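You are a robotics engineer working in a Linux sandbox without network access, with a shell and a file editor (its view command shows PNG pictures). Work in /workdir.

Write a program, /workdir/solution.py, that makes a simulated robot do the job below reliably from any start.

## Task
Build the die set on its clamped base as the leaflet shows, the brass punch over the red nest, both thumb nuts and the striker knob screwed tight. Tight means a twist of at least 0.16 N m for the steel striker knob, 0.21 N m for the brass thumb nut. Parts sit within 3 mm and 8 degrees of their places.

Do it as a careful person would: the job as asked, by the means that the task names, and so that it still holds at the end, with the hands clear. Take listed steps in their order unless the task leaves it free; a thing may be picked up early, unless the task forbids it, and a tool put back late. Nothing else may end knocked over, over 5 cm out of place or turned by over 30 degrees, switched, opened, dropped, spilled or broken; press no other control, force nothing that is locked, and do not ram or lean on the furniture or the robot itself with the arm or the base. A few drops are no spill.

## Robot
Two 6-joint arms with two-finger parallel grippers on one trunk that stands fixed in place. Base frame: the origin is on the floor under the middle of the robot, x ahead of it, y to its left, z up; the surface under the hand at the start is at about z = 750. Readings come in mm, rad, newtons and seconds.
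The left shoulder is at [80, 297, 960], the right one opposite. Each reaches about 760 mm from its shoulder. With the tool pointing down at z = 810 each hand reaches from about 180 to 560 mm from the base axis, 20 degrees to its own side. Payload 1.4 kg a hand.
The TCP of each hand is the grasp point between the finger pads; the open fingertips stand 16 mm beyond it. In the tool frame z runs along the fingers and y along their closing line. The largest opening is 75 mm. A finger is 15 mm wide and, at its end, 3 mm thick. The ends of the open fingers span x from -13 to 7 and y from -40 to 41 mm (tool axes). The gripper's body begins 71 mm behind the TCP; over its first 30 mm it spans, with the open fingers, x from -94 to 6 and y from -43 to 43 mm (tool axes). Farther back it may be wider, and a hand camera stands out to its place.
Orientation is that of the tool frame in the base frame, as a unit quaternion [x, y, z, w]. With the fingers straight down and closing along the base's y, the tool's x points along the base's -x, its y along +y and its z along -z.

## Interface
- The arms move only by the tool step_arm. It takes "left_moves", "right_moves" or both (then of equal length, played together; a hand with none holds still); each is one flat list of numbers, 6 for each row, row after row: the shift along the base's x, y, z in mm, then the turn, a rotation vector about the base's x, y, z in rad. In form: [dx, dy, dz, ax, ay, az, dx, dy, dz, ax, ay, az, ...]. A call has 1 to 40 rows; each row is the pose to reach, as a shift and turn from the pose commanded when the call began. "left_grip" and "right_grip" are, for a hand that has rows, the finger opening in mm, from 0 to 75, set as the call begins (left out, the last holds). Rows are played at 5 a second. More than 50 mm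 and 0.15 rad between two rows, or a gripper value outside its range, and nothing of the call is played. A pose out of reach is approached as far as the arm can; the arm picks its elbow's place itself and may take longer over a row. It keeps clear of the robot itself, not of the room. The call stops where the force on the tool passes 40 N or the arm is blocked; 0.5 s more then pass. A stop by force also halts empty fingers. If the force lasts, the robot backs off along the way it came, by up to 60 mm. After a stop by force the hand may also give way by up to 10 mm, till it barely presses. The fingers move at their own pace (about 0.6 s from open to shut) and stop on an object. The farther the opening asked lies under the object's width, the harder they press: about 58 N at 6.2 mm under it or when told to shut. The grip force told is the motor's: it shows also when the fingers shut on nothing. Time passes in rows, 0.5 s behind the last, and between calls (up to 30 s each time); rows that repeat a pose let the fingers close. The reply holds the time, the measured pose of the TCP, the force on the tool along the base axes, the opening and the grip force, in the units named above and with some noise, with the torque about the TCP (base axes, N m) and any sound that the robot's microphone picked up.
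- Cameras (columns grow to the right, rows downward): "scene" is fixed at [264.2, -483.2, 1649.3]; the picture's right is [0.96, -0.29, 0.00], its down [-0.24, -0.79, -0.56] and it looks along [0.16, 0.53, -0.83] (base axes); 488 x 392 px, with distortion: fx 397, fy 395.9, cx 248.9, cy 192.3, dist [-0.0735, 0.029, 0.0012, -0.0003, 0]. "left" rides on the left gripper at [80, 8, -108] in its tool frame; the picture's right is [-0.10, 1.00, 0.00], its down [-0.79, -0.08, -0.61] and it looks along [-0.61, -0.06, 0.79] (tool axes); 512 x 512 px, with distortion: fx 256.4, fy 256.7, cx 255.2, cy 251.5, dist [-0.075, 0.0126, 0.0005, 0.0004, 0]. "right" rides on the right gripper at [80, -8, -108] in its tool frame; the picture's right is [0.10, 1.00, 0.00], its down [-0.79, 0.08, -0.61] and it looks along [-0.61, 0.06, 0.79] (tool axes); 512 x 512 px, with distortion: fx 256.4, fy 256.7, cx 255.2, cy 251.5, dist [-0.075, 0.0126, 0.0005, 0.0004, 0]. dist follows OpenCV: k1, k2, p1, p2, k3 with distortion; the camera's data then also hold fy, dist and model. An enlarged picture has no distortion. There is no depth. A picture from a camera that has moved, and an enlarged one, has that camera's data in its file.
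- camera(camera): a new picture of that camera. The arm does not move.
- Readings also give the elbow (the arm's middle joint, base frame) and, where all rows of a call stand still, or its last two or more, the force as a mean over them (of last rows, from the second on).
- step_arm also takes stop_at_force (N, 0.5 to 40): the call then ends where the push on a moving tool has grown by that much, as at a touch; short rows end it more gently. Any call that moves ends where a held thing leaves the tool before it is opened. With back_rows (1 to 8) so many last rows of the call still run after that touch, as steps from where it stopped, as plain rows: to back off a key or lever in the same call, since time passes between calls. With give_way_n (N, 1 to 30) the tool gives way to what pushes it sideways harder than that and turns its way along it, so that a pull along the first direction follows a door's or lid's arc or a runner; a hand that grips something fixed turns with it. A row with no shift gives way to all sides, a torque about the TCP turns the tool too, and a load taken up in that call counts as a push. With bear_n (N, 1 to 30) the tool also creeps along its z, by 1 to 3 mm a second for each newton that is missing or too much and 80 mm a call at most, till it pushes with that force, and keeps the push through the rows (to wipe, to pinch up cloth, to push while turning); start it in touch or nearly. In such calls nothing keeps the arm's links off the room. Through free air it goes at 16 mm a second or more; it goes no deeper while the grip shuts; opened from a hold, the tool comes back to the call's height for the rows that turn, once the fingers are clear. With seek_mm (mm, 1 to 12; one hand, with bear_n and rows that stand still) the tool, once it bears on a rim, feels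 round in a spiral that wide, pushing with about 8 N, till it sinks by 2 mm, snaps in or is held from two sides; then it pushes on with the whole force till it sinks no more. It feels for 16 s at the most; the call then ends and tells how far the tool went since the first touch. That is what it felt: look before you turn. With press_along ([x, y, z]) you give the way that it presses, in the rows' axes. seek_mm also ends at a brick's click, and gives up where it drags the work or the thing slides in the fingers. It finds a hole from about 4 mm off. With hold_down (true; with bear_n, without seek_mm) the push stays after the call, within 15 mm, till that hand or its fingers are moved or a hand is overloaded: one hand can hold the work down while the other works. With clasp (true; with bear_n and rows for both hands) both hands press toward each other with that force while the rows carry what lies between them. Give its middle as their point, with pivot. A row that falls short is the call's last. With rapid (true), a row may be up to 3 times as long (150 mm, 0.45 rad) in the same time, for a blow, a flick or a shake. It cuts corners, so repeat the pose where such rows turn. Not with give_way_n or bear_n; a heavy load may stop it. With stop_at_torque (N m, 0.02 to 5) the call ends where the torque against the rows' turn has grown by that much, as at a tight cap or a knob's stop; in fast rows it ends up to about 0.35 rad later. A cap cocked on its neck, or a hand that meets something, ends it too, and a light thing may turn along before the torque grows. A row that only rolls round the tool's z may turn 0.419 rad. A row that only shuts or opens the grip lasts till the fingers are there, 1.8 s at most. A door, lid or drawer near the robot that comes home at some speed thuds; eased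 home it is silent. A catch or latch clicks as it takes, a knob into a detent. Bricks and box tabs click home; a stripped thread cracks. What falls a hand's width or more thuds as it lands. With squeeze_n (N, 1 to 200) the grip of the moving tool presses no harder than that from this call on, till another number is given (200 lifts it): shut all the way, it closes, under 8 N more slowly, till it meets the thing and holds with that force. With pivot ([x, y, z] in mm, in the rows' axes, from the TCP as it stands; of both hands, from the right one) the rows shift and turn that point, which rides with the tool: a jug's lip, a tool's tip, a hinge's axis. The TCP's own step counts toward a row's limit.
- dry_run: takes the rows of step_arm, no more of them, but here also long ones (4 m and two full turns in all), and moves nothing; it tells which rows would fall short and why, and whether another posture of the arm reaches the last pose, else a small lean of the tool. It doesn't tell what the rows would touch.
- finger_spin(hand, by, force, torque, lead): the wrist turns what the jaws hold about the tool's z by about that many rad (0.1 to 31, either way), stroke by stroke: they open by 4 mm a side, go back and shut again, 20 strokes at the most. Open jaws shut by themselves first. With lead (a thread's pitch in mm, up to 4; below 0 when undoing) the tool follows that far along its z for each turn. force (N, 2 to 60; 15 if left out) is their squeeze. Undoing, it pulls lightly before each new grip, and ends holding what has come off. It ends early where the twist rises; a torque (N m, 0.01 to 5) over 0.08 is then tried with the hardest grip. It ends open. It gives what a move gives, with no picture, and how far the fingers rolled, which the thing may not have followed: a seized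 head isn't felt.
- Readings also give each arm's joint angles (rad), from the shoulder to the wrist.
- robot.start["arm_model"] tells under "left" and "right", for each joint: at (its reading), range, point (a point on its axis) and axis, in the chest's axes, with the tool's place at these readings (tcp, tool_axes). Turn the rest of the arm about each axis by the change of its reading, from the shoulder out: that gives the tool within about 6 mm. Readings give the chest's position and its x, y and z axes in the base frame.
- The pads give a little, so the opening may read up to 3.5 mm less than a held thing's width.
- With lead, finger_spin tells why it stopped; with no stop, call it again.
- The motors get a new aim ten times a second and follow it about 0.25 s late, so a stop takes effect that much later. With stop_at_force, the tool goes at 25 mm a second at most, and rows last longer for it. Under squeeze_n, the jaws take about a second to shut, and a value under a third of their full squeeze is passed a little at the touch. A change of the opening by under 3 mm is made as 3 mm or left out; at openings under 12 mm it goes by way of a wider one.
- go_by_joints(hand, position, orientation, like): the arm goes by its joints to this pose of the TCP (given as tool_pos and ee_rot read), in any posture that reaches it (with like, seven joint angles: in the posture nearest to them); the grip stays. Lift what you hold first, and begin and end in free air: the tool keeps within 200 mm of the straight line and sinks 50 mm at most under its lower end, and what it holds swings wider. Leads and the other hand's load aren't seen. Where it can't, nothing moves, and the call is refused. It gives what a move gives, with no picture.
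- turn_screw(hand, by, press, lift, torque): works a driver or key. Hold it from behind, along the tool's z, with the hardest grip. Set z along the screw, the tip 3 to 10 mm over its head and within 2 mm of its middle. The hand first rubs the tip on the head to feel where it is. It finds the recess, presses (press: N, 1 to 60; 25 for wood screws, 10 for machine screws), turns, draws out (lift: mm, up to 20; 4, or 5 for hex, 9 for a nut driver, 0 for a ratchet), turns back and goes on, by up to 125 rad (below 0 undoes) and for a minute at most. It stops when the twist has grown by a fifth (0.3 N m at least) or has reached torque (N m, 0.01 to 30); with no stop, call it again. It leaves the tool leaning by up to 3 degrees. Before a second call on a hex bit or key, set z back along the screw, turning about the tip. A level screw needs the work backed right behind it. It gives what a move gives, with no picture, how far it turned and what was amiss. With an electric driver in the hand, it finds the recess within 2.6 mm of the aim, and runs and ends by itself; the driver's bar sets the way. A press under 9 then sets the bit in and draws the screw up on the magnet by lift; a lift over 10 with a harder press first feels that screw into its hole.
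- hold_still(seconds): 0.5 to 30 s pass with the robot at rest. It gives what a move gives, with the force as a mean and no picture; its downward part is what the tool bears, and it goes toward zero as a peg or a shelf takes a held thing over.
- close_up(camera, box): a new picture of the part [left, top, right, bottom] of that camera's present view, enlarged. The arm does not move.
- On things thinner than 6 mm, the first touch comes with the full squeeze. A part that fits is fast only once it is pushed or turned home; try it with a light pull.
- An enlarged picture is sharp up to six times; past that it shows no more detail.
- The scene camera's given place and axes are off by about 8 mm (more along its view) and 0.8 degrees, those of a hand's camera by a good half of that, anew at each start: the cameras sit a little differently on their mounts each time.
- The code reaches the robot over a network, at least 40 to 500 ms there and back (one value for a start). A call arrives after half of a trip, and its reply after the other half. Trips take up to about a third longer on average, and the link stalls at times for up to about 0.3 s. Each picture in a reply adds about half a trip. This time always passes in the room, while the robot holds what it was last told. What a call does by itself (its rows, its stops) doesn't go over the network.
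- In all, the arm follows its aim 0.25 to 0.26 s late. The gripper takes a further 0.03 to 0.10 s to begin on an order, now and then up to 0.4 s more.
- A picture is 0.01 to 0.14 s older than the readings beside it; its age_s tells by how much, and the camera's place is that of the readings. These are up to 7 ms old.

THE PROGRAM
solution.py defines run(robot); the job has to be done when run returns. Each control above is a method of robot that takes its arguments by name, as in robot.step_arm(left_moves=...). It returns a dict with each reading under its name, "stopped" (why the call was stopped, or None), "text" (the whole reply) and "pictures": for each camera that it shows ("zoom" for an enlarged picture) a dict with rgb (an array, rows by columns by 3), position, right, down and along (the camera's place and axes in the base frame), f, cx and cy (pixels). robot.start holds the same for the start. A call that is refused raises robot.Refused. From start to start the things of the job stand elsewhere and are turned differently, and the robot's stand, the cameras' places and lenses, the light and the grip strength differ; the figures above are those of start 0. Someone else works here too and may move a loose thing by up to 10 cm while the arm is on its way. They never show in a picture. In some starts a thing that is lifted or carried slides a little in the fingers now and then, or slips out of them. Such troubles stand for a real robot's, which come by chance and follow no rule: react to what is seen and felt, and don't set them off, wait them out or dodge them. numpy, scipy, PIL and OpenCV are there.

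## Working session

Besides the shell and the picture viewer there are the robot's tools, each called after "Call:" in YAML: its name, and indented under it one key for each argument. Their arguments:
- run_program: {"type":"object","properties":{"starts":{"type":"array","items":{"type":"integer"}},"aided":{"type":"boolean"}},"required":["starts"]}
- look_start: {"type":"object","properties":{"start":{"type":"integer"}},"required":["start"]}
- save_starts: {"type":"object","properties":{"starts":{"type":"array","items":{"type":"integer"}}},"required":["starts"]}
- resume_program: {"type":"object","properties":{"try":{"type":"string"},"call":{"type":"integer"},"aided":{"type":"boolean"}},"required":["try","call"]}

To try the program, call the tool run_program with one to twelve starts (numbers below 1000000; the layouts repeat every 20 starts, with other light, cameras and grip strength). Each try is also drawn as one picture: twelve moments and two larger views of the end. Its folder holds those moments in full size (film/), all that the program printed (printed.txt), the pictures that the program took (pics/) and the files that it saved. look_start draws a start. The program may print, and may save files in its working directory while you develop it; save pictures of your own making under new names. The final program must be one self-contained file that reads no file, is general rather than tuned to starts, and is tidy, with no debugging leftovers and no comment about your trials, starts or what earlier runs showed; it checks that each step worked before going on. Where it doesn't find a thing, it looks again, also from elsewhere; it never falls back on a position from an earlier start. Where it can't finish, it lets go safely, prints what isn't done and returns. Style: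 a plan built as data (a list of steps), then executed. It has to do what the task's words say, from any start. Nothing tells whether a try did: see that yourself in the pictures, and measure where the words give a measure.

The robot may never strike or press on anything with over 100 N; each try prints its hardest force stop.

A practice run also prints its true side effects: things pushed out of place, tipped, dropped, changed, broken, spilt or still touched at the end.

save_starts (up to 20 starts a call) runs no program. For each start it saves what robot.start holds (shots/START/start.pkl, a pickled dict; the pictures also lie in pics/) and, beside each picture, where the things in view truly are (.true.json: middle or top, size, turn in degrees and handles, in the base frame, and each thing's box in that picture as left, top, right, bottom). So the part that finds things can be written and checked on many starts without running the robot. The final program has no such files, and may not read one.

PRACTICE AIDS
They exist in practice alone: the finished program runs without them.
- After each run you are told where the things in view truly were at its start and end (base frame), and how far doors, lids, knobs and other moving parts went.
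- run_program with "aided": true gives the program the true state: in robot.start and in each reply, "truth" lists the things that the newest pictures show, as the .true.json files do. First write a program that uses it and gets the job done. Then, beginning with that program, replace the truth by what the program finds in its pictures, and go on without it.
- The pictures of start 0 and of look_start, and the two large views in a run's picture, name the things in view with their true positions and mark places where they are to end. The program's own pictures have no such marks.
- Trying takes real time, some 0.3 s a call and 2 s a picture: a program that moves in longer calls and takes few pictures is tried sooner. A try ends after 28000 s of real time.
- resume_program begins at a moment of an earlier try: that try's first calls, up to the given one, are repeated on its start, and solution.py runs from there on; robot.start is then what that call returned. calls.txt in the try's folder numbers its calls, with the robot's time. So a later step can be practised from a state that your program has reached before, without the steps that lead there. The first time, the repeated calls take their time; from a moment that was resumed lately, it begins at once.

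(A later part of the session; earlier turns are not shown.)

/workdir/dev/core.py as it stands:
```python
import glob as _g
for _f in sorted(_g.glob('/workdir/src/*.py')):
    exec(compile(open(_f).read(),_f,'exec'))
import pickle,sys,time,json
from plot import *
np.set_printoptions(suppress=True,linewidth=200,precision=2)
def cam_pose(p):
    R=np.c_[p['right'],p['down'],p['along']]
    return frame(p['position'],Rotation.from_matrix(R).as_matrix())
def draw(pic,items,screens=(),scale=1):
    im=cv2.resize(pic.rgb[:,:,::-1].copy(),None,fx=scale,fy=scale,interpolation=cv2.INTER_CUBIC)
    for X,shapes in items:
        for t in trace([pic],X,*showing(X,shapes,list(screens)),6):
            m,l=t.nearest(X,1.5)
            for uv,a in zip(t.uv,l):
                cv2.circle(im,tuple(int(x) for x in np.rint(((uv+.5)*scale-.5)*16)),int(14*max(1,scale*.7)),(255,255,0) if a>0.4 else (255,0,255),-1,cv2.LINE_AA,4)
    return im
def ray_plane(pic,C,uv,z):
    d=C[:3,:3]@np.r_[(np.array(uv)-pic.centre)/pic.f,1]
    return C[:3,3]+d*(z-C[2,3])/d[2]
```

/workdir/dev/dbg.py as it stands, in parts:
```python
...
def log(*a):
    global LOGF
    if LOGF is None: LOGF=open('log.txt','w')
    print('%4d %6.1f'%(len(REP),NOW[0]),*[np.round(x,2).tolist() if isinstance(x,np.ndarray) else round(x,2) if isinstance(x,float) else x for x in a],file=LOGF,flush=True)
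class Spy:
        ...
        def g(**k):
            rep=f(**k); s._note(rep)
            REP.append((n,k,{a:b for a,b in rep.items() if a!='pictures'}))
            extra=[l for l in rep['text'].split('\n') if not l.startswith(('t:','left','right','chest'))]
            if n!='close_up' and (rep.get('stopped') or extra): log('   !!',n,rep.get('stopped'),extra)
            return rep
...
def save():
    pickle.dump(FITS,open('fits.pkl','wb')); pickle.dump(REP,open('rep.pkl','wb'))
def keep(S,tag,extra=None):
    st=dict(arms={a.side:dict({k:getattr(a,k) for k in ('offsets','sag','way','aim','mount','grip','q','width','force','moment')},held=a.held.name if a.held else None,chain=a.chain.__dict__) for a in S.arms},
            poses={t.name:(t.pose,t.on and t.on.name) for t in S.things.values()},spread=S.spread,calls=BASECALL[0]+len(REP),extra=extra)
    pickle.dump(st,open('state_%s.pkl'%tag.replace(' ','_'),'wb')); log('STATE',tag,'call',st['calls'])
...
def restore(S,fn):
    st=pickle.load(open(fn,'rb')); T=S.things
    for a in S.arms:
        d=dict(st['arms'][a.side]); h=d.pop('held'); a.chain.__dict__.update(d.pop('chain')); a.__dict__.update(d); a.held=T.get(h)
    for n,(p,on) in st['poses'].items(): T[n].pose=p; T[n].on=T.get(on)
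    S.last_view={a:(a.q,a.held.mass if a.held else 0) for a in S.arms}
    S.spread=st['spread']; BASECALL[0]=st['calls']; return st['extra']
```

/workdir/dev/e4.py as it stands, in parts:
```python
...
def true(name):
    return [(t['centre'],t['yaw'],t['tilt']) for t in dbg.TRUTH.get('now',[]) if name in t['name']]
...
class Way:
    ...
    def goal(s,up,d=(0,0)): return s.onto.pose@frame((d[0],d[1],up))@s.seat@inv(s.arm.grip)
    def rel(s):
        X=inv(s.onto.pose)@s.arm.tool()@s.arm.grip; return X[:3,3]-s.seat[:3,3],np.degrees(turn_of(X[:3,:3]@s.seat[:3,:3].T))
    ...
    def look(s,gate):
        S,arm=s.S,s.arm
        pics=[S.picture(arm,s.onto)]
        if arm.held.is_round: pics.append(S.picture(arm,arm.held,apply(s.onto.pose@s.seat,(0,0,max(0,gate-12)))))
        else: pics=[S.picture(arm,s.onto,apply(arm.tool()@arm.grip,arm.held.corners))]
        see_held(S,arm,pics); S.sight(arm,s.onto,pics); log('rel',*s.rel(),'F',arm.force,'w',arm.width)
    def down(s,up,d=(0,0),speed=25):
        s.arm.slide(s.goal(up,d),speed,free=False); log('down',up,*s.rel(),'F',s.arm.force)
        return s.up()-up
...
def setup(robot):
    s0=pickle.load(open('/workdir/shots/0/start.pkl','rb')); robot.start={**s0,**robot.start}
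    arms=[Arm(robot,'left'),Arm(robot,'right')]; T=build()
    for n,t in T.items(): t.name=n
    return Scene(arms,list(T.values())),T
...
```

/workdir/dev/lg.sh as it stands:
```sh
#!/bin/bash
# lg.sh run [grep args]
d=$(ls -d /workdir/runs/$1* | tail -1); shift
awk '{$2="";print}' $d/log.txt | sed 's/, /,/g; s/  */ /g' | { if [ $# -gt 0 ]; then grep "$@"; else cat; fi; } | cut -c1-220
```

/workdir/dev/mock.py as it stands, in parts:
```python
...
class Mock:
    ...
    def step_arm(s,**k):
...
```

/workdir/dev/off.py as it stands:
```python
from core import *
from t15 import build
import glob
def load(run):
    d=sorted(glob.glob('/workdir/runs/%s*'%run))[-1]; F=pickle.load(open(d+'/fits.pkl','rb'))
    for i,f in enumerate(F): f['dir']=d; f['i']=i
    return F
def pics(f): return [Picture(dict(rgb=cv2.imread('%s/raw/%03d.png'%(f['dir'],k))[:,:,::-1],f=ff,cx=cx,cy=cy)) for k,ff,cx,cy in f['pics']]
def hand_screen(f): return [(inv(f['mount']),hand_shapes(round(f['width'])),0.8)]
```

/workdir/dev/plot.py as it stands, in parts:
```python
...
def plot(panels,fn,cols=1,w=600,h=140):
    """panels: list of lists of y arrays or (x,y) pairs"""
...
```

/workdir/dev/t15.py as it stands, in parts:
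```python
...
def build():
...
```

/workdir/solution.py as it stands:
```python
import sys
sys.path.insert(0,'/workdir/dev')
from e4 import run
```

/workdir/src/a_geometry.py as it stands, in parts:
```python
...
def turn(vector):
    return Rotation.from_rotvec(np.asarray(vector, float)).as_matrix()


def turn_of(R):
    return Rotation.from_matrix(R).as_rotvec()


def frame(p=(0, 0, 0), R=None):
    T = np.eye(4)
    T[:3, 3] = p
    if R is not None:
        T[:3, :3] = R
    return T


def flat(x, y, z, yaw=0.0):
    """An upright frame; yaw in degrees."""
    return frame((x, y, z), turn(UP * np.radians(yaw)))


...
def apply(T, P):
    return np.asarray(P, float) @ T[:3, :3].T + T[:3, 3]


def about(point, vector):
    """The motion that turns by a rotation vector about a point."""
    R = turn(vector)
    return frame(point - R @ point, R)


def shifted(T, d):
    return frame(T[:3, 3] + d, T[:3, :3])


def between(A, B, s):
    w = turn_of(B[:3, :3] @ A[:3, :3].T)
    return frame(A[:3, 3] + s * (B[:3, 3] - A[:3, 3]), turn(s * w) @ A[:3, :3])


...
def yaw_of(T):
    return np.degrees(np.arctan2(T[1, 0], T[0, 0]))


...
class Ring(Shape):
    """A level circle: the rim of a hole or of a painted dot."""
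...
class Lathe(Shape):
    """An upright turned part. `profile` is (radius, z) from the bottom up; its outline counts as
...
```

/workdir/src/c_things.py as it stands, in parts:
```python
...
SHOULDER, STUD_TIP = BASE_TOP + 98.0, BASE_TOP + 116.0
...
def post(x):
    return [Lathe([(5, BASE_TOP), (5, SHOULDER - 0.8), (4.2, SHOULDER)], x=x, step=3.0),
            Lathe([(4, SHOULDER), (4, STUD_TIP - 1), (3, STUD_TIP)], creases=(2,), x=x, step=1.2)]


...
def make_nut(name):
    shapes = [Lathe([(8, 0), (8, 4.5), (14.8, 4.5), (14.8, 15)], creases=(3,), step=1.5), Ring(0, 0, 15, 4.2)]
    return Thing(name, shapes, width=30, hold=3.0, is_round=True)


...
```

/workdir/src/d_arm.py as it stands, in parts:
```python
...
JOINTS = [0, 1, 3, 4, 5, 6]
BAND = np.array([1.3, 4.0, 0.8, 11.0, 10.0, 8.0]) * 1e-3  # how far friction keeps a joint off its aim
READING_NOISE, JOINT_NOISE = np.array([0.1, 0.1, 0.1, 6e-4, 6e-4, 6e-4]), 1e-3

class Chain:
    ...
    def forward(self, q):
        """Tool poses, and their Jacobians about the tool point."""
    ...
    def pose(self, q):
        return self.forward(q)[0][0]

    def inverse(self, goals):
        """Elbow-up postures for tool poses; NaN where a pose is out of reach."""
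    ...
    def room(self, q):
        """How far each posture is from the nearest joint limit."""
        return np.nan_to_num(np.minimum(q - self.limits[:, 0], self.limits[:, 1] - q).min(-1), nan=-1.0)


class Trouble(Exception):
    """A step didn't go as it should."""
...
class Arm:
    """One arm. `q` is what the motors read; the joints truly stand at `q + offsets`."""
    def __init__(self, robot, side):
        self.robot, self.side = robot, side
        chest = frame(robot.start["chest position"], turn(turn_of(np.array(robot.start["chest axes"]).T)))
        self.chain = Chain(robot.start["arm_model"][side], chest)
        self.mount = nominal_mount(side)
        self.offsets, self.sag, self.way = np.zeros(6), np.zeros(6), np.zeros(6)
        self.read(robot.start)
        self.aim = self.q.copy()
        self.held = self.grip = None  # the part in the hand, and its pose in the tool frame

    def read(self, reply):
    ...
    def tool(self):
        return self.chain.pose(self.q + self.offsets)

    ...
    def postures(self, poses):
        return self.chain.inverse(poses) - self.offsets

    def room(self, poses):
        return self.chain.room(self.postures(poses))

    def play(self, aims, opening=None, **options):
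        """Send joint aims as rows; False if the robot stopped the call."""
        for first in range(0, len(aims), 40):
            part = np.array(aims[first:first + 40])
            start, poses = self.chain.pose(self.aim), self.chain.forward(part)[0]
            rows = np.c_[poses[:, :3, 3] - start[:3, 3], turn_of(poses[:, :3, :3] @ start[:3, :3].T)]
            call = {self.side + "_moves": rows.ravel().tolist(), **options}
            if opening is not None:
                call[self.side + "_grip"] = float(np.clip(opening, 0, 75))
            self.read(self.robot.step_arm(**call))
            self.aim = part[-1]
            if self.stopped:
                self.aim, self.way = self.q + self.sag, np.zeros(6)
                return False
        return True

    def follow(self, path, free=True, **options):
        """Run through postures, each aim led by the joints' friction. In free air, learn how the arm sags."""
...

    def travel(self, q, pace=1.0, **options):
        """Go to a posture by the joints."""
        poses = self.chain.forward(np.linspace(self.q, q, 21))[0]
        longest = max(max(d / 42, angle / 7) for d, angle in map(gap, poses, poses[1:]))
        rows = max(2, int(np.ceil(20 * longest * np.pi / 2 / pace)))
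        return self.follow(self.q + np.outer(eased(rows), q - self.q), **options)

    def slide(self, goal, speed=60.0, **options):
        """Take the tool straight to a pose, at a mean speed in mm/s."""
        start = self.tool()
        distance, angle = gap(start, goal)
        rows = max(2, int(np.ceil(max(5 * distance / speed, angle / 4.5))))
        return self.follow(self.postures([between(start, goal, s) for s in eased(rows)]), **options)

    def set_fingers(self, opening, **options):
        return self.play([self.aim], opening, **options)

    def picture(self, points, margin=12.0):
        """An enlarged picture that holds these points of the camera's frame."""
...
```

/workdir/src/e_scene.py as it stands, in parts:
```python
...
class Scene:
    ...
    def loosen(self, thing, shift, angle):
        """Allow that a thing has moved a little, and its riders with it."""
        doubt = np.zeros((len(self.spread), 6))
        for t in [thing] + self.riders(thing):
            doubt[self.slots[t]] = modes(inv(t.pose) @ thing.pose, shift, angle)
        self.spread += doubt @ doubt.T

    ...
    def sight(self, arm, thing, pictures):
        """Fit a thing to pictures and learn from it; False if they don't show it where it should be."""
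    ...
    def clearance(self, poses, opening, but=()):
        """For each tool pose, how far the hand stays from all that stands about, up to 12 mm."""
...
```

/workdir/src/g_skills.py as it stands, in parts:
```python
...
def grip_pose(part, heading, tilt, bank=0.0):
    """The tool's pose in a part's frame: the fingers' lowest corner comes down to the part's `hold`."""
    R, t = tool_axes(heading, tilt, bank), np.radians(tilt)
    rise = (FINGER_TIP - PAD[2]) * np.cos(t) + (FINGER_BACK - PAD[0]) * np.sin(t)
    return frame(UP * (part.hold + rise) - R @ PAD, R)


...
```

View /workdir/tmp/m.png

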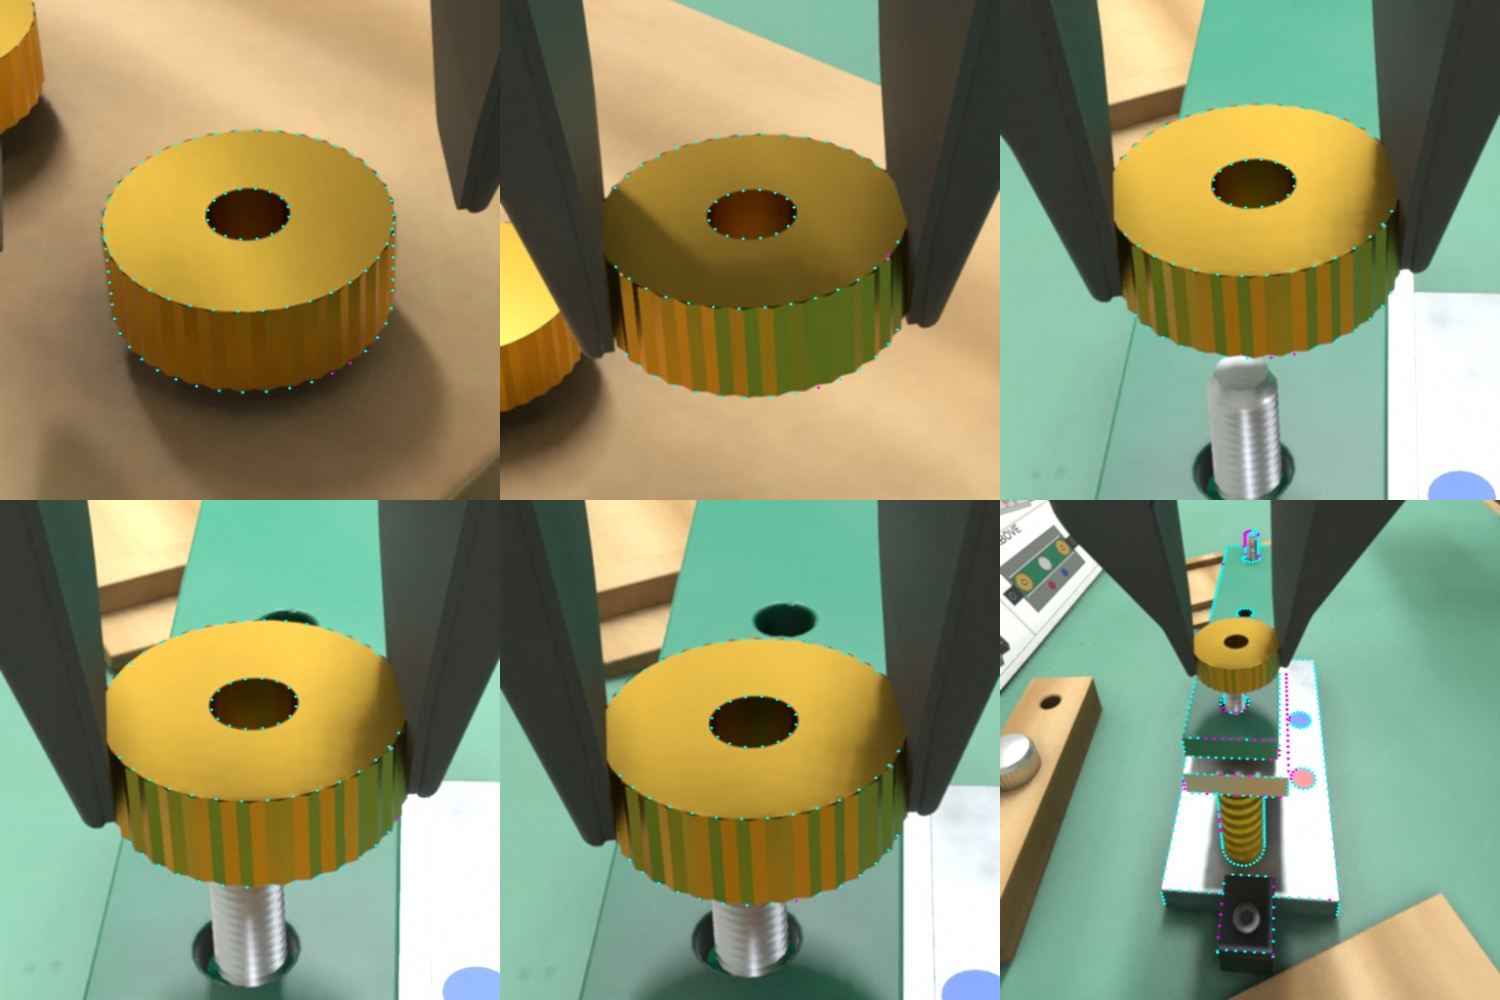

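```bash
cd /workdir/dev; cat > t22.py <<'E'
from off import *
from bundle import bundle
T=build(); F=load('011'); f=F[63]; g=F[62]
def stud(p): return [Lathe([(p['r'],118),(p['r'],p['z']-p['h']),(p['rt'],p['z'])],creases=(2,),x=-64,step=.6),Ring(-64,0,118,5.43)]
p=pics(f)[1]; sc=hand_screen(f)+[(g['X'],T['nut 1'].shapes,.3)]
V=[dict(pics=[p],X=f['X'].copy(),screens=sc)]
im=draw(p,[(f['X'],stud(dict(r=4,z=134,h=2,rt=2.6))+[Ring(-64,0,z,4) for z in ()])],sc,scale=4)[::-1,::-1]
cv2.imwrite('../tmp/m.png',im[1380:2048,700:1300])
E
python3 t22.py
cd ..; python3 - <<'E'
s=open('src/c_things.py').read()
s=s.replace("(14.8, 4.5), (14.8, 15)], creases=(3,), step=1.5), Ring(0, 0, 15, 4.2)","(14.6, 4.5), (14.6, 15)], creases=(3,), step=1.5), Ring(0, 0, 15, 4.15)")
open('src/c_things.py','w').write(s)
E
cat > dev/e5.py <<'E'
from e4 import *
def heading(arm): x=-arm.tool()[:3,0]+arm.tool()[:3,2]; return np.degrees(np.arctan2(x[1],x[0]))
def span(S,arm,part,axis,poses0):
    a=np.arange(-200,201,5.); ok=np.ones(len(a),bool)
    for T in poses0:
        P=np.array([about(axis,UP*np.radians(x))@T for x in a]); ok&=arm.room(P)>0.06
    ok[ok]=S.clearance(P[ok],part.width+10,[part])>2
    i=j=40
    while i>0 and ok[i-1]: i-=1
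    while j<80 and ok[j+1]: j+=1
    return a[i],a[j]
def swing_to(arm,T0,axis,a0,a1,dz0,dz1,rate=8,**k):
    n=max(2,int(np.ceil(abs(a1-a0)/rate))); s=np.linspace(0,1,n+1)[1:]
    return arm.follow(arm.postures([shifted(about(axis,UP*np.radians(a0+(a1-a0)*x))@T0,UP*(dz0+(dz1-dz0)*x)) for x in s]),**k)
def run(robot):
    robot=dbg.Spy(robot)
    try:
        S,T=setup(robot); L,R=S.arms; base=T['base']; seat=dbg.restore(S,'/workdir/runs/011_start0/state_nuton.pkl')
        arm=L; nut=arm.held; w=Way(S,arm,base,seat); axis=apply(base.pose,seat[:3,3])
        arm.slide(w.goal(21),25,free=False)
        lo,hi=span(S,arm,nut,axis,[w.goal(21),w.goal(0)]); log('span',lo,hi,heading(arm))
        swing_to(arm,w.goal(21),axis,0,hi,0,0); w.seat=seat@flat(0,0,0,hi); w.look(16); axis=apply(base.pose,seat[:3,3])
        for up in (18,15,13,11,9):
            if w.down(up)>2.5: break
        w.look(16); log(true('nut')); dbg.keep(S,'nuton',w.seat)
        T0=w.goal(w.up()-1.5); A=np.linspace(0,lo-hi,7)
        for a0,a1 in zip(A,A[1:]):
            swing_to(arm,T0,axis,a0,a1,a0/360*1.25,a1/360*1.25,free=False); log('turn',a1,*w.rel(),'F',arm.force,'M',arm.moment)
        w.look(16); log(true('nut')); w.seat=w.seat@flat(0,0,0,lo-hi); u=w.up()
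        for d in (0,2,4,0): w.down(u+d)
        dbg.keep(S,'turned',w.seat)
    finally: dbg.save()
E
sed -i 's/e4/e5/' solution.py
```

```text
(no output)
```

View /workdir/tmp/m.png

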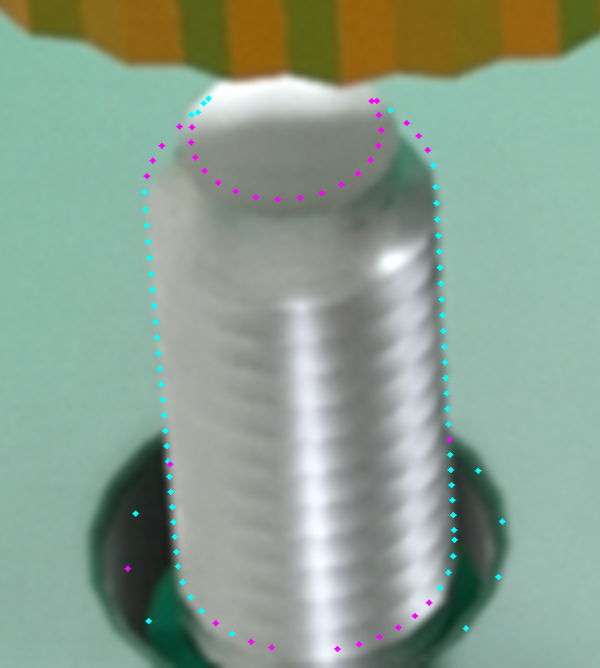

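Call:
resume_program:
  try: "011_start0"
  call: 408
  aided: true

```text
start 0: the program ran to its end; ended at 541 s after 20 calls; force stops 0; side effects: tool nut is still touched; picture: runs/012_start0/film.png
truly, at the start (base frame, mm): silver punch plate middle [475.0, -261.0, 772.0], turned -61.0 degrees; green backing plate middle [550.0, -220.0, 771.0], turned -61.0 degrees; red nest middle [406.0, 131.0, 771.0], turned -64.0 degrees; yellow die spring middle [469.0, 287.0, 789.0], turned -64.0 degrees; bronze bush middle [517.0, 181.0, 774.0], turned -64.0 degrees; brass punch middle [619.0, -8.0, 775.0], turned -85.0 degrees; blue nest middle [358.0, 232.0, 771.0], turned -64.0 degrees; yellow die spring middle [494.0, 235.0, 789.0], turned -64.0 degrees; bronze bush middle [463.0, 156.0, 774.0], turned -64.0 degrees; black punch middle [610.0, 101.0, 775.0], turned -85.0 degrees; steel striker knob middle [614.0, 47.0, 789.0], turned -85.0 degrees; brass thumb nut middle [413.0, 260.0, 766.0], turned -64.0 degrees; brass thumb nut middle [438.0, 208.0, 766.0], turned -64.0 degrees; plate rest middle [515.0, -239.0, 758.0], turned -61.0 degrees; wooden peg board middle [436.0, 207.0, 763.0], turned -64.0 degrees; steel weight middle [460.0, 434.0, 759.0], turned -90.0 degrees
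truly, at the end (base frame, mm): silver punch plate middle [484.0, 9.0, 842.0], turned 90.0 degrees; green backing plate middle [484.0, 10.0, 863.0], turned 90.0 degrees; red nest middle [484.0, 33.0, 772.0], turned -35.0 degrees; yellow die spring middle [484.0, 74.0, 798.0], turned -96.0 degrees; bronze bush middle [484.0, 74.0, 843.0], turned -94.0 degrees; brass punch middle [483.0, 32.0, 839.0], turned -41.0 degrees; blue nest middle [484.0, -13.0, 772.0], turned -135.0 degrees; yellow die spring middle [484.0, -55.0, 798.0], turned -97.0 degrees; bronze bush middle [484.0, -54.0, 843.0], turned -96.0 degrees; black punch middle [484.0, -14.0, 839.0], turned -131.0 degrees; steel striker knob middle [615.0, 47.0, 789.0], turned -85.0 degrees; brass thumb nut middle [479.0, 78.0, 893.0], turned -68.0 degrees; brass thumb nut middle [438.0, 208.0, 766.0], turned -64.0 degrees; punch block middle [615.0, 47.0, 767.0], turned -85.0 degrees; wooden peg board middle [436.0, 207.0, 763.0], turned -65.0 degrees; plate rest middle [515.0, -239.0, 758.0], turned -61.0 degrees
```

```bash
cd /workdir; dev/lg.sh 012 | sed 's/ f \[.*//; s/share //; s/moved //'
```

```text
1 span -30.0 135.0 -81.21
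4 fit#0 nut 1 0.82 n 53 [-0.54,0.63,2.05] [0.5,0.6,0.0]
4 fit#1 base 0.72 n 422 [-0.36,-0.62,1.38] [-0.4,-0.1,-0.3]
4 rel [0.98,-4.4,21.22] [-2.08,-2.07,-0.21] F [2.8,-0.4,0.8] w 28.6
5 down 18 [1.41,-0.71,20.1] [-0.66,-1.23,0.2] F [4.8,-2.8,2.0]
6 down 15 [1.58,-0.12,17.67] [-0.55,-1.22,0.29] F [3.9,-1.2,1.1]
8 fit#2 nut 1 0.82 n 54 [-0.31,0.26,0.25] [0.1,0.2,0.0]
8 fit#3 base 0.71 n 392 [0.47,0.13,0.69] [-0.1,-0.0,-0.1]
8 rel [1.75,-0.57,17.61] [-0.66,-1.37,0.36] F [3.9,-1.2,1.1] w 28.6
8 [([483.0,72.0,893.0],97.0,2),([438.0,208.0,766.0],-64.0,0)]
8 STATE nuton call 416
9 turn -27.5 [0.02,-1.94,15.9] [-0.76,-0.89,-27.15] F [0.5,-0.7,-1.7] M [0.08,0.04,0.06]
10 turn -55.0 [0.97,-2.48,15.25] [-0.73,-0.43,-54.84] F [0.9,-0.7,-1.5] M [0.06,0.01,0.06]
11 turn -82.5 [0.41,-1.71,16.31] [-0.36,0.09,-82.14] F [2.8,-1.8,-1.8] M [0.09,0.07,0.09]
12 turn -110.0 [-0.6,-2.39,15.74] [-0.36,0.17,-109.56] F [-8.6,4.0,-2.2] M [0.01,-0.05,0.06]
13 turn -137.5 [-1.19,-2.71,16.15] [0.03,0.77,-137.2] F [-8.7,3.8,-2.9] M [0.02,-0.09,0.06]
14 turn -165.0 [-1.68,-3.37,16.58] [0.72,1.14,-164.56] F [-9.8,3.2,-2.7] M [0.05,-0.04,0.06]
16 fit#4 nut 1 0.78 n 50 [0.1,-0.07,-0.14] [-0.2,-0.1,-0.0]
16 fit#5 base 0.59 n 261 [-1.2,0.17,-1.41] [-0.1,0.3,0.2]
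16 rel [-0.95,-3.57,17.54] [1.29,1.06,-164.7] F [-9.8,3.2,-2.7] w 28.6
16 [([481.0,75.0,893.0],-68.0,1),([438.0,208.0,766.0],-64.0,0)]
17 down 17.54 [-0.83,-3.06,17.71] [0.55,0.32,-0.13] F [-9.9,5.0,-2.7]
18 down 19.54 [-1.38,-3.53,19.39] [0.38,0.3,-0.12] F [-8.9,4.5,-3.2]
19 down 21.54 [-0.75,-3.06,21.23] [0.5,0.24,-0.19] F [-9.7,4.1,-2.5]
20 down 17.54 [-2.5,-6.23,17.2] [-0.24,0.57,-0.1] F [-4.9,1.2,-1.2]
20 STATE turned call 428
```

```bash
cd /workdir/dev; cat > t23.py <<'E'
from off import *
class R: start=pickle.load(open('../shots/0/start.pkl','rb'))
A={s:Arm(R,s) for s in ('left','right')}
REP=sum([pickle.load(open(f'../runs/{r}_start0/rep.pkl','rb')) for r in ('009','011','012')],[])
D={'left':[],'right':[]}
cmd={s:A[s].tool() for s in A}; way={s:np.zeros(6) for s in A}; last={s:A[s].q.copy() for s in A}
for i,(n,k,rep) in enumerate(REP):
    if n!='step_arm': continue
    for s,a in A.items():
        if s+'_moves' not in k: continue
        rows=np.array(k[s+'_moves']).reshape(-1,6); P=[frame(cmd[s][:3,3]+r[:3],turn(r[3:])@cmd[s][:3,:3]) for r in rows]; cmd[s]=P[-1]
        q0=a.q.copy(); a.read(rep); aims=a.chain.inverse(P)
        w=np.zeros(6); qq=q0.copy(); B=BAND*1.0
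        D[s].append(dict(i=i,q=a.q.copy(),aim=aims[-1],dq=a.q-q0,da=aims[-1]-aims[max(0,len(aims)-4)],w=a.width,g=rep[s+'_grasp_force'],F=a.force,M=a.moment,n=len(rows),stop=rep['stopped']))
pickle.dump(D,open('../tmp/D.pkl','wb'))
P=[]
for j in range(6):
    for s in D:
        e=np.array([(d['aim']-d['q'])[j] for d in D[s]])*1e3; dq=np.array([d['dq'][j] for d in D[s]])*1e3; x=np.arange(len(e))
        P.append([(x[dq>3],e[dq>3]),(x[dq<-3],e[dq<-3]),(x[abs(dq)<=3],e[abs(dq)<=3])])
plot(P,'../tmp/m.png',2,750,150)
E
python3 t23.py
```

```text
(no output)
```

View /workdir/tmp/m.png

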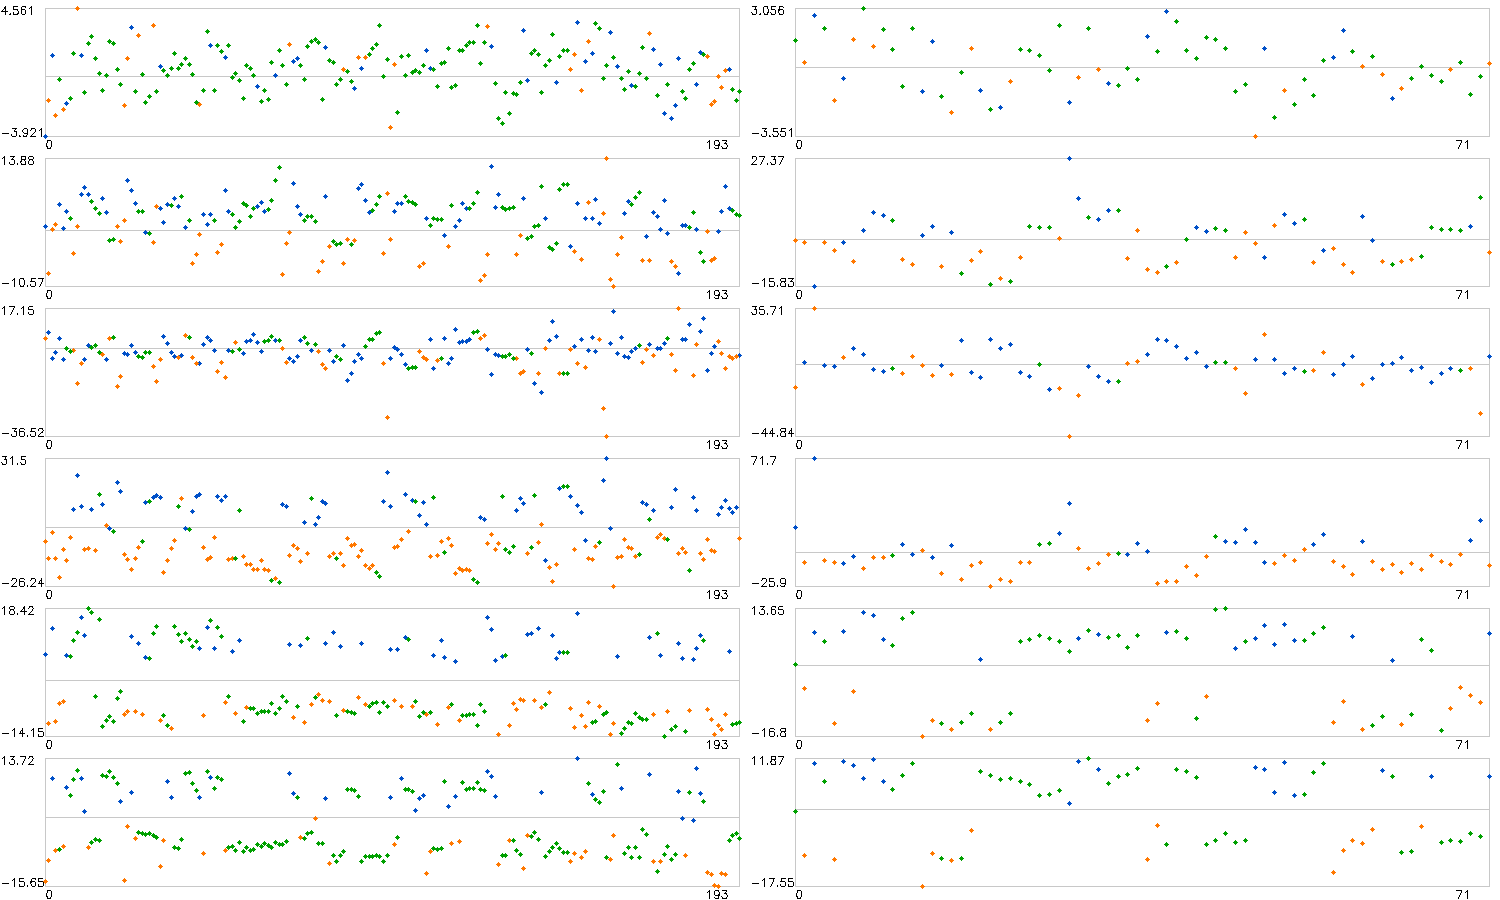

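```bash
cd /workdir/dev; cat > t24.py <<'E'
from off import *
from scipy.optimize import least_squares
class R: start=pickle.load(open('../shots/0/start.pkl','rb'))
A={s:Arm(R,s) for s in ('left','right')}
REP=sum([pickle.load(open(f'../runs/{r}_start0/rep.pkl','rb')) for r in ('009','011','012')],[])
for s,a in A.items():
    cmd=a.tool(); C=[]
    for i,(n,k,rep) in enumerate(REP):
        if n!='step_arm' or s+'_moves' not in k: continue
        rows=np.array(k[s+'_moves']).reshape(-1,6); P=[frame(cmd[:3,3]+r[:3],turn(r[3:])@cmd[:3,:3]) for r in rows]; cmd=P[-1]
        q0=a.q.copy(); a.read(rep); aims=a.chain.inverse(P); (T,),(J,)=a.chain.forward(a.q)
        mass={40:.5,34:.42}.get(round(a.width),.05) if rep[s+'_grasp_force']>10 else 0
        C.append(dict(aims=aims,q0=q0,q=a.q.copy(),T=T,J=J,mass=mass,F=a.force,i=i,big=np.abs(aims[-1]-aims[max(0,len(aims)-4)]).max()))
    def model(x,use):
        out=[]
        for c in C:
            J,T=c['J'],c['T']; off=x[6:12]*1e-3*('c' in use)
            if 'd' in use: off=off+np.linalg.solve(J,np.r_[x[12:15],T[:3,:3]@x[15:18]*1e-3])
            g=lambda p:J.T@np.r_[0,0,-1,np.cross(T[:3,:3]@p,(0,0,-1))]*1e-3*9.81
            if 'm' in use: off=off+c['mass']*g(np.array([0,0,10]))*x[18:24]*1e-3
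            if 'g' in use: off=off+g(np.array([-35,0,-100]))*x[24:30]*1e-3
            q=c['q0'].copy(); B=np.abs(x[:6])*1e-3
            for aim in c['aims']: q=np.clip(q,aim+off-B,aim+off+B)
            out.append((c['q']-q)*1e3)
        return np.array(out)
    ok=np.array([abs(c['F'][2]+9.8*c['mass'])<4.5 and c['big']<.05 for c in C])
    for use in ('','c','d','cm','dm','dmg','cmg'):
        r=least_squares(lambda x:np.r_[model(x,use)[ok].ravel(),x[6:]*.02],np.r_[BAND*1e3,np.zeros(24)],loss='soft_l1',f_scale=2,diff_step=None,max_nfev=15)
        e=model(r.x,use)[ok]; tcp=np.array([c['J'][:3]@v*1e-3 for c,v in zip([c for c,o in zip(C,ok) if o],e)])
        print(s,'%4s'%use,ok.sum(),'mad',1.48*np.median(np.abs(e),0),'tcp',1.48*np.median(np.abs(tcp),0),'B',r.x[:6].round(1),*[(k,r.x[i:i+6].round(1).tolist()) for k,i in (('c',6),('d',12),('m',18),('g',24)) if k in use])
    big=np.array([c['big']>=.05 for c in C]); print('after big moves',np.abs(model(r.x,use)[big]).mean(0))
E
python3 t24.py
```

```text
left      136 mad [1.23 1.9  4.08 4.61 2.4  1.69] tcp [1.07 0.63 1.1 ] B [ 1.   4.6  3.  11.7  9.9  8.2]
left    c 136 mad [1.25 1.94 3.85 4.61 2.34 1.72] tcp [0.95 0.69 0.81] B [ 0.9  4.4  3.2 11.7  9.9  8.2] ('c', [-0.4, -0.3, 1.6, 0.5, -0.3, 0.4])
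left    d 136 mad [1.29 1.88 3.9  4.78 2.34 1.72] tcp [1.01 0.68 1.1 ] B [ 0.8  4.2  3.1 11.8  9.8  8.1] ('d', [-0.1, 0.3, 0.0, 0.3, 0.2, -0.9])
left   cm 136 mad [1.25 2.04 4.08 4.6  1.91 1.72] tcp [0.87 0.65 0.79] B [ 0.9  4.4  3.2 11.7  9.7  8.2] ('c', [-0.4, -0.7, 1.2, 0.5, -0.5, 0.4]) ('m', [-0.0, 1.9, 5.0, 3.1, 93.4, -9.2])
left   dm 136 mad [1.35 1.7  3.89 5.31 1.97 1.76] tcp [0.89 0.7  0.84] B [ 0.8  4.4  3.4 11.5  9.7  8.1] ('d', [0.0, 0.3, 0.2, 0.2, -0.4, -0.9]) ('m', [0.0, 3.4, 6.3, 42.8, 104.8, -8.4])
left  dmg 136 mad [1.38 1.78 3.9  4.9  2.22 1.75] tcp [0.87 0.71 0.82] B [ 0.8  4.4  3.5 11.6  9.6  8.1] ('d', [0.1, 0.3, 0.2, 0.1, -0.5, -0.9]) ('m', [0.0, 3.3, -0.2, 38.8, 42.9, -8.3]) ('g', [0.0, -0.1, 0.6, -0.1, 7.6, -36.2])
left  cmg 136 mad [1.25 1.71 4.11 4.85 2.08 1.72] tcp [0.9  0.66 0.93] B [ 0.9  4.1  3.5 11.6  9.6  8.2] ('c', [-0.4, 4.6, -10.9, 1.7, -0.5, 0.3]) ('m', [0.0, 4.3, -0.4, 29.6, 41.9, -8.9]) ('g', [-0.0, -1.3, 4.7, -4.1, 6.0, -35.8])
after big moves [1.45 3.77 5.64 4.66 2.01 2.57]
right      40 mad [1.24 2.63 9.87 7.55 4.01 1.44] tcp [1.48 1.47 2.07] B [0.6 7.3 2.2 8.3 9.3 8.7]
right    c 40 mad [1.24 2.92 8.51 7.9  1.64 1.51] tcp [0.94 0.76 1.62] B [0.5 6.6 2.6 8.  9.8 8.9] ('c', [0.1, 0.5, 2.1, 1.2, 2.9, 0.3])
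right    d 40 mad [2.12 2.59 9.11 8.78 1.87 1.35] tcp [0.95 1.4  2.11] B [1.  7.7 1.9 8.1 8.7 9.8] ('d', [-0.5, 0.0, 0.3, 0.8, 2.7, 0.6])
right   cm 40 mad [1.24 3.2  8.24 6.   2.35 1.57] tcp [0.78 0.67 1.24] B [ 0.5  5.7 -2.5  6.8  8.2  8.9] ('c', [0.1, -0.7, 0.4, -1.2, 0.2, 0.2]) ('m', [0.0, 1.7, 2.1, 25.2, 39.8, 7.0])
right   dm 40 mad [1.68 2.99 8.18 8.35 1.84 1.48] tcp [0.73 0.84 1.47] B [0.7 5.4 2.1 7.8 8.1 8.7] ('d', [-0.3, 0.1, 0.7, 0.4, 1.0, -0.6]) ('m', [-0.0, 1.9, 3.2, 5.3, 30.5, 11.2])
right  dmg 40 mad [1.59 2.65 6.31 6.44 2.11 1.36] tcp [0.68 0.88 1.1 ] B [0.8 5.3 1.6 7.  8.1 8.5] ('d', [-0.5, -0.1, 1.6, 0.2, 1.2, -0.4]) ('m', [0.0, 1.3, 1.5, 11.0, 34.0, 0.2]) ('g', [-0.0, 0.6, 1.0, -9.7, -2.4, 32.0])
right  cmg 40 mad [1.24 3.   6.88 6.44 2.25 1.61] tcp [0.5  0.82 1.22] B [0.5 5.8 2.5 7.3 8.2 8.8] ('c', [0.1, -4.0, 22.0, -5.6, 0.2, 0.1]) ('m', [0.0, 1.4, 1.3, 27.5, 37.8, 2.2]) ('g', [0.0, 0.8, -7.4, 11.1, 2.0, 38.0])
after big moves [1.08 4.43 8.94 7.12 1.91 2.45]
```

```bash
cd /workdir; python3 - <<'E'
s=open('src/d_arm.py').read()
s=s.replace('''BAND = np.array([1.3, 4.0, 0.8, 11.0, 10.0, 8.0]) * 1e-3  # how far friction keeps a joint off its aim
''','''BAND = np.array([0.9, 4.6, 2.2, 10.0, 9.5, 8.3]) * 1e-3  # how far friction keeps a joint off its aim, rad
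GIVE = np.array([0.0, 1.8, 2.5, 22.0, 35.0, 0.0]) * 1e-6  # how far a load turns a joint, rad for each N mm
''')
s=s.replace('''        self.offsets, self.sag, self.way = np.zeros(6), np.zeros(6), np.zeros(6)
        self.read(robot.start)
        self.aim = self.q.copy()
''','''        self.offsets, self.band, self.way = np.zeros(6), BAND, np.zeros(6)
        self.read(robot.start)
        self.command, self.unsure = self.chain.pose(self.q), 0.3  # the pose that the robot was last told
''')
a=s.index('    def play('); b=s.index('    def travel(')
s=s[:a]+'''    def weight(self):
        return 0.0 if self.held is None else 9.81 * self.held.mass

    def play(self, poses, opening=None, **options):
        """Send commanded poses as rows; False if the robot stopped the call."""
        for first in range(0, len(poses), 40):
            part, start = np.array(poses[first:first + 40]), self.command
            rows = np.c_[part[:, :3, 3] - start[:3, 3], turn_of(part[:, :3, :3] @ start[:3, :3].T)]
            call = {self.side + "_moves": rows.ravel().tolist(), **options}
            if opening is not None:
                call[self.side + "_grip"] = float(np.clip(opening, 0, 75))
            self.read(self.robot.step_arm(**call))
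            self.command = part[-1]
            if self.stopped:
                self.command, self.way, self.unsure = self.chain.pose(self.q), np.zeros(6), 0.8
                return False
        return True

    def follow(self, path, free=True, **options):
        """Run through postures, each aim led by the joints' friction and the load. `free` expects no touch."""
        if self.chain.room(path).min() < 0:
            raise Trouble("a pose is out of reach")
        aims, mark = [], self.q
        for q, J in zip(path, self.chain.forward(path)[1]):
            moves = np.abs(q - mark) > 0.15 * BAND
            self.way, mark = np.where(moves, np.sign(q - mark), self.way), np.where(moves, q, mark)
            aims.append(q + self.way * self.band + self.weight() * GIVE * J[2])
        done = self.play(self.chain.forward(aims + aims[-1:])[0], **options)
        if self.held is not None and self.width < self.held.width - 6:
            raise Trouble(f"the {self.held.name} slipped out of the fingers")
        if free and not done:
            raise Trouble(f"the {self.side} arm was stopped ({self.stopped})")
        if free and np.abs(path[-1] - path[max(0, len(path) - 3)]).max() < 0.06:
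            self.learn(path[-1])
        return done

    def learn(self, wanted):
        """Put part of a miss in free air down to the wrist's friction, and part to the command."""
        self.band = self.band + 0.08 * np.clip((wanted - self.q) * self.way, -0.005, 0.005) * (BAND > 0.005)
        T, goal = self.chain.forward([self.q, wanted])[0]
        step = between(np.eye(4), inv(goal) @ T, self.unsure)
        self.command, self.unsure = self.command @ step, max(0.12, 0.6 * self.unsure)

'''+s[b:]
s=s.replace("return self.play([self.aim], opening, **options)","return self.play([self.command], opening, **options)")
open('src/d_arm.py','w').write(s)
s=open('src/c_things.py').read()
s=s.replace("Lathe([(4, SHOULDER), (4, STUD_TIP - 1), (3, STUD_TIP)], creases=(2,)","Lathe([(4, SHOULDER), (4, STUD_TIP - 2.8), (3, STUD_TIP)], creases=(2,)")
open('src/c_things.py','w').write(s)
s=open('dev/dbg.py').read()
s=s.replace("('offsets','sag','way','aim',","('offsets','band','way','command','unsure',")
open('dev/dbg.py','w').write(s)
s=open('dev/e5.py').read()
s=s.replace("        arm=L;","""        rep=sum([pickle.load(open(f'/workdir/runs/{r}_start0/rep.pkl','rb')) for r in ('009','011')],[])
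        for a in S.arms:
            class R0: start=pickle.load(open('/workdir/shots/0/start.pkl','rb'))
            c=Arm(R0,a.side).tool()
            for n,k,_ in rep:
                if a.side+'_moves' in k: r=np.array(k[a.side+'_moves'][-6:]); c=frame(c[:3,3]+r[:3],turn(r[3:])@c[:3,:3])
            a.command=c
        arm=L;""")
s=s.replace("""        for up in (18,15,13,11,9):
            if w.down(up)>2.5: break
""","""        for up in (18,15,13,11,9,7):
            if w.down(up)>4.5 or arm.force[2]>10: break
""")
open('dev/e5.py','w').write(s)
E
python3 dev/mock.py e4 0
```

```text
0 sim s 240 calls 118 pics 76 cpu 7
```

Call:
resume_program:
  try: "011_start0"
  call: 408
  aided: true

```text
start 0: the program ran to its end; ended at 546 s after 24 calls; force stops 0; side effects: tool nut is still touched; picture: runs/013_start0/film.png
truly, at the start (base frame, mm): silver punch plate middle [475.0, -261.0, 772.0], turned -61.0 degrees; green backing plate middle [550.0, -220.0, 771.0], turned -61.0 degrees; red nest middle [406.0, 131.0, 771.0], turned -64.0 degrees; yellow die spring middle [469.0, 287.0, 789.0], turned -64.0 degrees; bronze bush middle [517.0, 181.0, 774.0], turned -64.0 degrees; brass punch middle [619.0, -8.0, 775.0], turned -85.0 degrees; blue nest middle [358.0, 232.0, 771.0], turned -64.0 degrees; yellow die spring middle [494.0, 235.0, 789.0], turned -64.0 degrees; bronze bush middle [463.0, 156.0, 774.0], turned -64.0 degrees; black punch middle [610.0, 101.0, 775.0], turned -85.0 degrees; steel striker knob middle [614.0, 47.0, 789.0], turned -85.0 degrees; brass thumb nut middle [413.0, 260.0, 766.0], turned -64.0 degrees; brass thumb nut middle [438.0, 208.0, 766.0], turned -64.0 degrees; plate rest middle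 [515.0, -239.0, 758.0], turned -61.0 degrees; wooden peg board middle [436.0, 207.0, 763.0], turned -64.0 degrees; steel weight middle [460.0, 434.0, 759.0], turned -90.0 degrees
truly, at the end (base frame, mm): silver punch plate middle [484.0, 9.0, 842.0], turned 90.0 degrees; green backing plate middle [484.0, 10.0, 863.0], turned 90.0 degrees; red nest middle [484.0, 33.0, 772.0], turned -35.0 degrees; yellow die spring middle [484.0, 74.0, 798.0], turned -96.0 degrees; bronze bush middle [484.0, 74.0, 843.0], turned -94.0 degrees; brass punch middle [483.0, 32.0, 839.0], turned -41.0 degrees; blue nest middle [484.0, -13.0, 772.0], turned -135.0 degrees; yellow die spring middle [484.0, -55.0, 798.0], turned -97.0 degrees; bronze bush middle [484.0, -54.0, 843.0], turned -96.0 degrees; black punch middle [484.0, -14.0, 839.0], turned -131.0 degrees; steel striker knob middle [615.0, 47.0, 789.0], turned -85.0 degrees; brass thumb nut middle [484.0, 74.0, 883.0], turned -67.0 degrees; brass thumb nut middle [438.0, 208.0, 766.0], turned -64.0 degrees; punch block middle [615.0, 47.0, 767.0], turned -85.0 degrees; wooden peg board middle [436.0, 207.0, 763.0], turned -65.0 degrees; leaflet middle [783.0, -68.0, 883.0], turned -93.0 degrees
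```

```bash
cd /workdir; dev/lg.sh 013 | sed 's/ f \[.*//; s/share //; s/moved //'
```

```text
1 span -30.0 135.0 -80.84
4 fit#0 nut 1 0.82 n 54 [-0.48,0.55,1.94] [0.5,0.6,0.0]
4 fit#1 base 0.71 n 405 [-0.35,-0.58,1.25] [-0.4,-0.0,-0.3]
4 rel [0.92,-1.38,22.03] [-0.22,-1.24,0.01] F [-7.0,4.3,-2.8] w 28.6
5 down 18 [-0.37,-0.62,18.27] [-0.36,-0.12,0.25] F [-8.9,6.1,-2.7]
6 down 15 [-0.66,0.44,14.75] [-0.08,-0.11,0.2] F [9.7,-6.5,0.5]
7 down 13 [-0.53,0.29,12.62] [-0.0,-0.08,0.12] F [9.9,-6.3,1.0]
8 down 11 [-0.4,0.69,11.39] [0.11,-0.08,0.18] F [8.3,-5.1,1.1]
9 down 9 [-0.44,0.6,9.32] [0.12,0.09,0.1] F [8.1,-4.0,0.5]
10 down 7 [-0.41,0.24,8.05] [0.03,0.13,0.03] F [5.8,-3.6,1.5]
12 fit#2 nut 1 0.83 n 55 [-0.6,0.55,0.48] [-0.2,-0.2,-0.0]
12 fit#3 base 0.73 n 371 [1.04,-0.58,1.08] [-0.2,-0.2,-0.1]
12 rel [-0.12,-0.22,8.06] [0.29,0.43,0.09] F [5.8,-3.6,1.5] w 28.6
12 [([484.0,74.0,883.0],97.0,0),([438.0,208.0,766.0],-64.0,0)]
12 STATE nuton call 420
13 turn -27.5 [-1.52,-0.51,6.93] [0.23,0.34,-26.78] F [6.7,-4.0,2.9] M [-0.13,-0.16,0.08]
14 turn -55.0 [-1.25,-0.97,6.67] [0.05,0.15,-54.29] F [6.9,-3.3,2.1] M [-0.11,-0.08,0.12]
15 turn -82.5 [-0.74,-1.02,6.48] [0.03,0.23,-81.88] F [2.4,-0.8,-0.7] M [-0.08,0.03,0.06]
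16 turn -110.0 [-2.05,-0.59,5.6] [0.15,0.23,-109.27] F [-8.0,3.5,-2.1] M [0.08,0.03,0.09]
17 turn -137.5 [-0.99,-0.77,5.76] [0.57,0.4,-136.85] F [-4.9,2.4,-1.6] M [0.1,0.18,0.11]
18 turn -165.0 [-1.14,-0.01,6.06] [0.45,0.49,-164.27] F [-8.8,3.9,-2.0] M [0.15,0.09,0.05]
20 fit#4 nut 1 0.83 n 51 [-0.09,0.04,0.17] [-0.5,-0.5,-0.0]
20 fit#5 base 0.63 n 274 [-1.61,0.16,-1.25] [-0.1,0.4,0.1]
20 rel [-0.45,-0.16,7.07] [1.72,-0.05,-164.33] F [-8.8,3.9,-2.0] w 28.4
20 [([484.0,74.0,883.0],-67.0,0),([438.0,208.0,766.0],-64.0,0)]
21 down 7.07 [0.6,-0.74,6.89] [-0.18,-0.46,0.04] F [-6.3,2.9,0.0]
22 down 9.07 [0.27,-0.76,7.26] [-0.2,-0.38,-0.06] F [-10.5,4.7,-3.6]
23 down 11.07 [0.07,-0.86,7.7] [-0.22,-0.18,-0.08] F [-11.7,4.9,-7.5]
24 down 7.07 [0.49,-0.38,7.34] [-0.14,-0.16,0.16] F [7.6,-2.9,7.6]
24 STATE turned call 432
```

```bash
cd /workdir; cat > dev/e6.py <<'E'
from e5 import *
def run(robot):
    robot=dbg.Spy(robot)
    try:
        S,T=setup(robot); L,R=S.arms; base=T['base']; seat=dbg.restore(S,'/workdir/runs/013_start0/state_turned.pkl')
        arm=L; nut=arm.held; w=Way(S,arm,base,seat); u=w.up()
        G=grip_pose(nut,heading(arm)-yaw_of(base.pose),20)
        arm.set_fingers(nut.width+10); arm.held=None
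        S.put(nut,base.pose@frame((-64,0,118+u)),(.1,.1,1.5),(.2,.2,0),base)
        for k in range(30):
            axis=nut.pose[:3,3]; T0=nut.pose@G
            swing_to(arm,T0,axis,0,165,0,0,opening=nut.width+10)
            S.loosen(nut,(0,0,.7),0); p=[S.picture(arm,base)]; S.sight(arm,base,p); S.look(arm,nut)
            u=(inv(base.pose)@nut.pose)[2,3]-118; log('stroke',k,'up',u,true('nut')[0])
            if u<2.5: dbg.keep(S,'s%d'%k,G)
            axis=nut.pose[:3,3]; T0=nut.pose@G
            arm.set_fingers(0,squeeze_n=25); log('closed',arm.width,arm.force,arm.moment)
            A=np.linspace(165,0,2 if u>2 else 9); M=[]
            for a0,a1 in zip(A,A[1:]):
                swing_to(arm,T0,axis,a0,a1,0,0,free=False); M.append((arm.moment[2],arm.force[2]))
                if arm.moment[2]>0.45: break
            log('M,F',np.array(M).T)
            if arm.moment[2]>0.45: break
            arm.set_fingers(nut.width+10)
        arm.set_fingers(nut.width+10); arm.slide(shifted(arm.tool(),UP*30),30,free=False); S.look(arm,nut); log(true('nut'))
        dbg.keep(S,'tight1')
    finally: dbg.save()
E
sed -i 's/e5/e6/' solution.py
```

```text
(no output)
```

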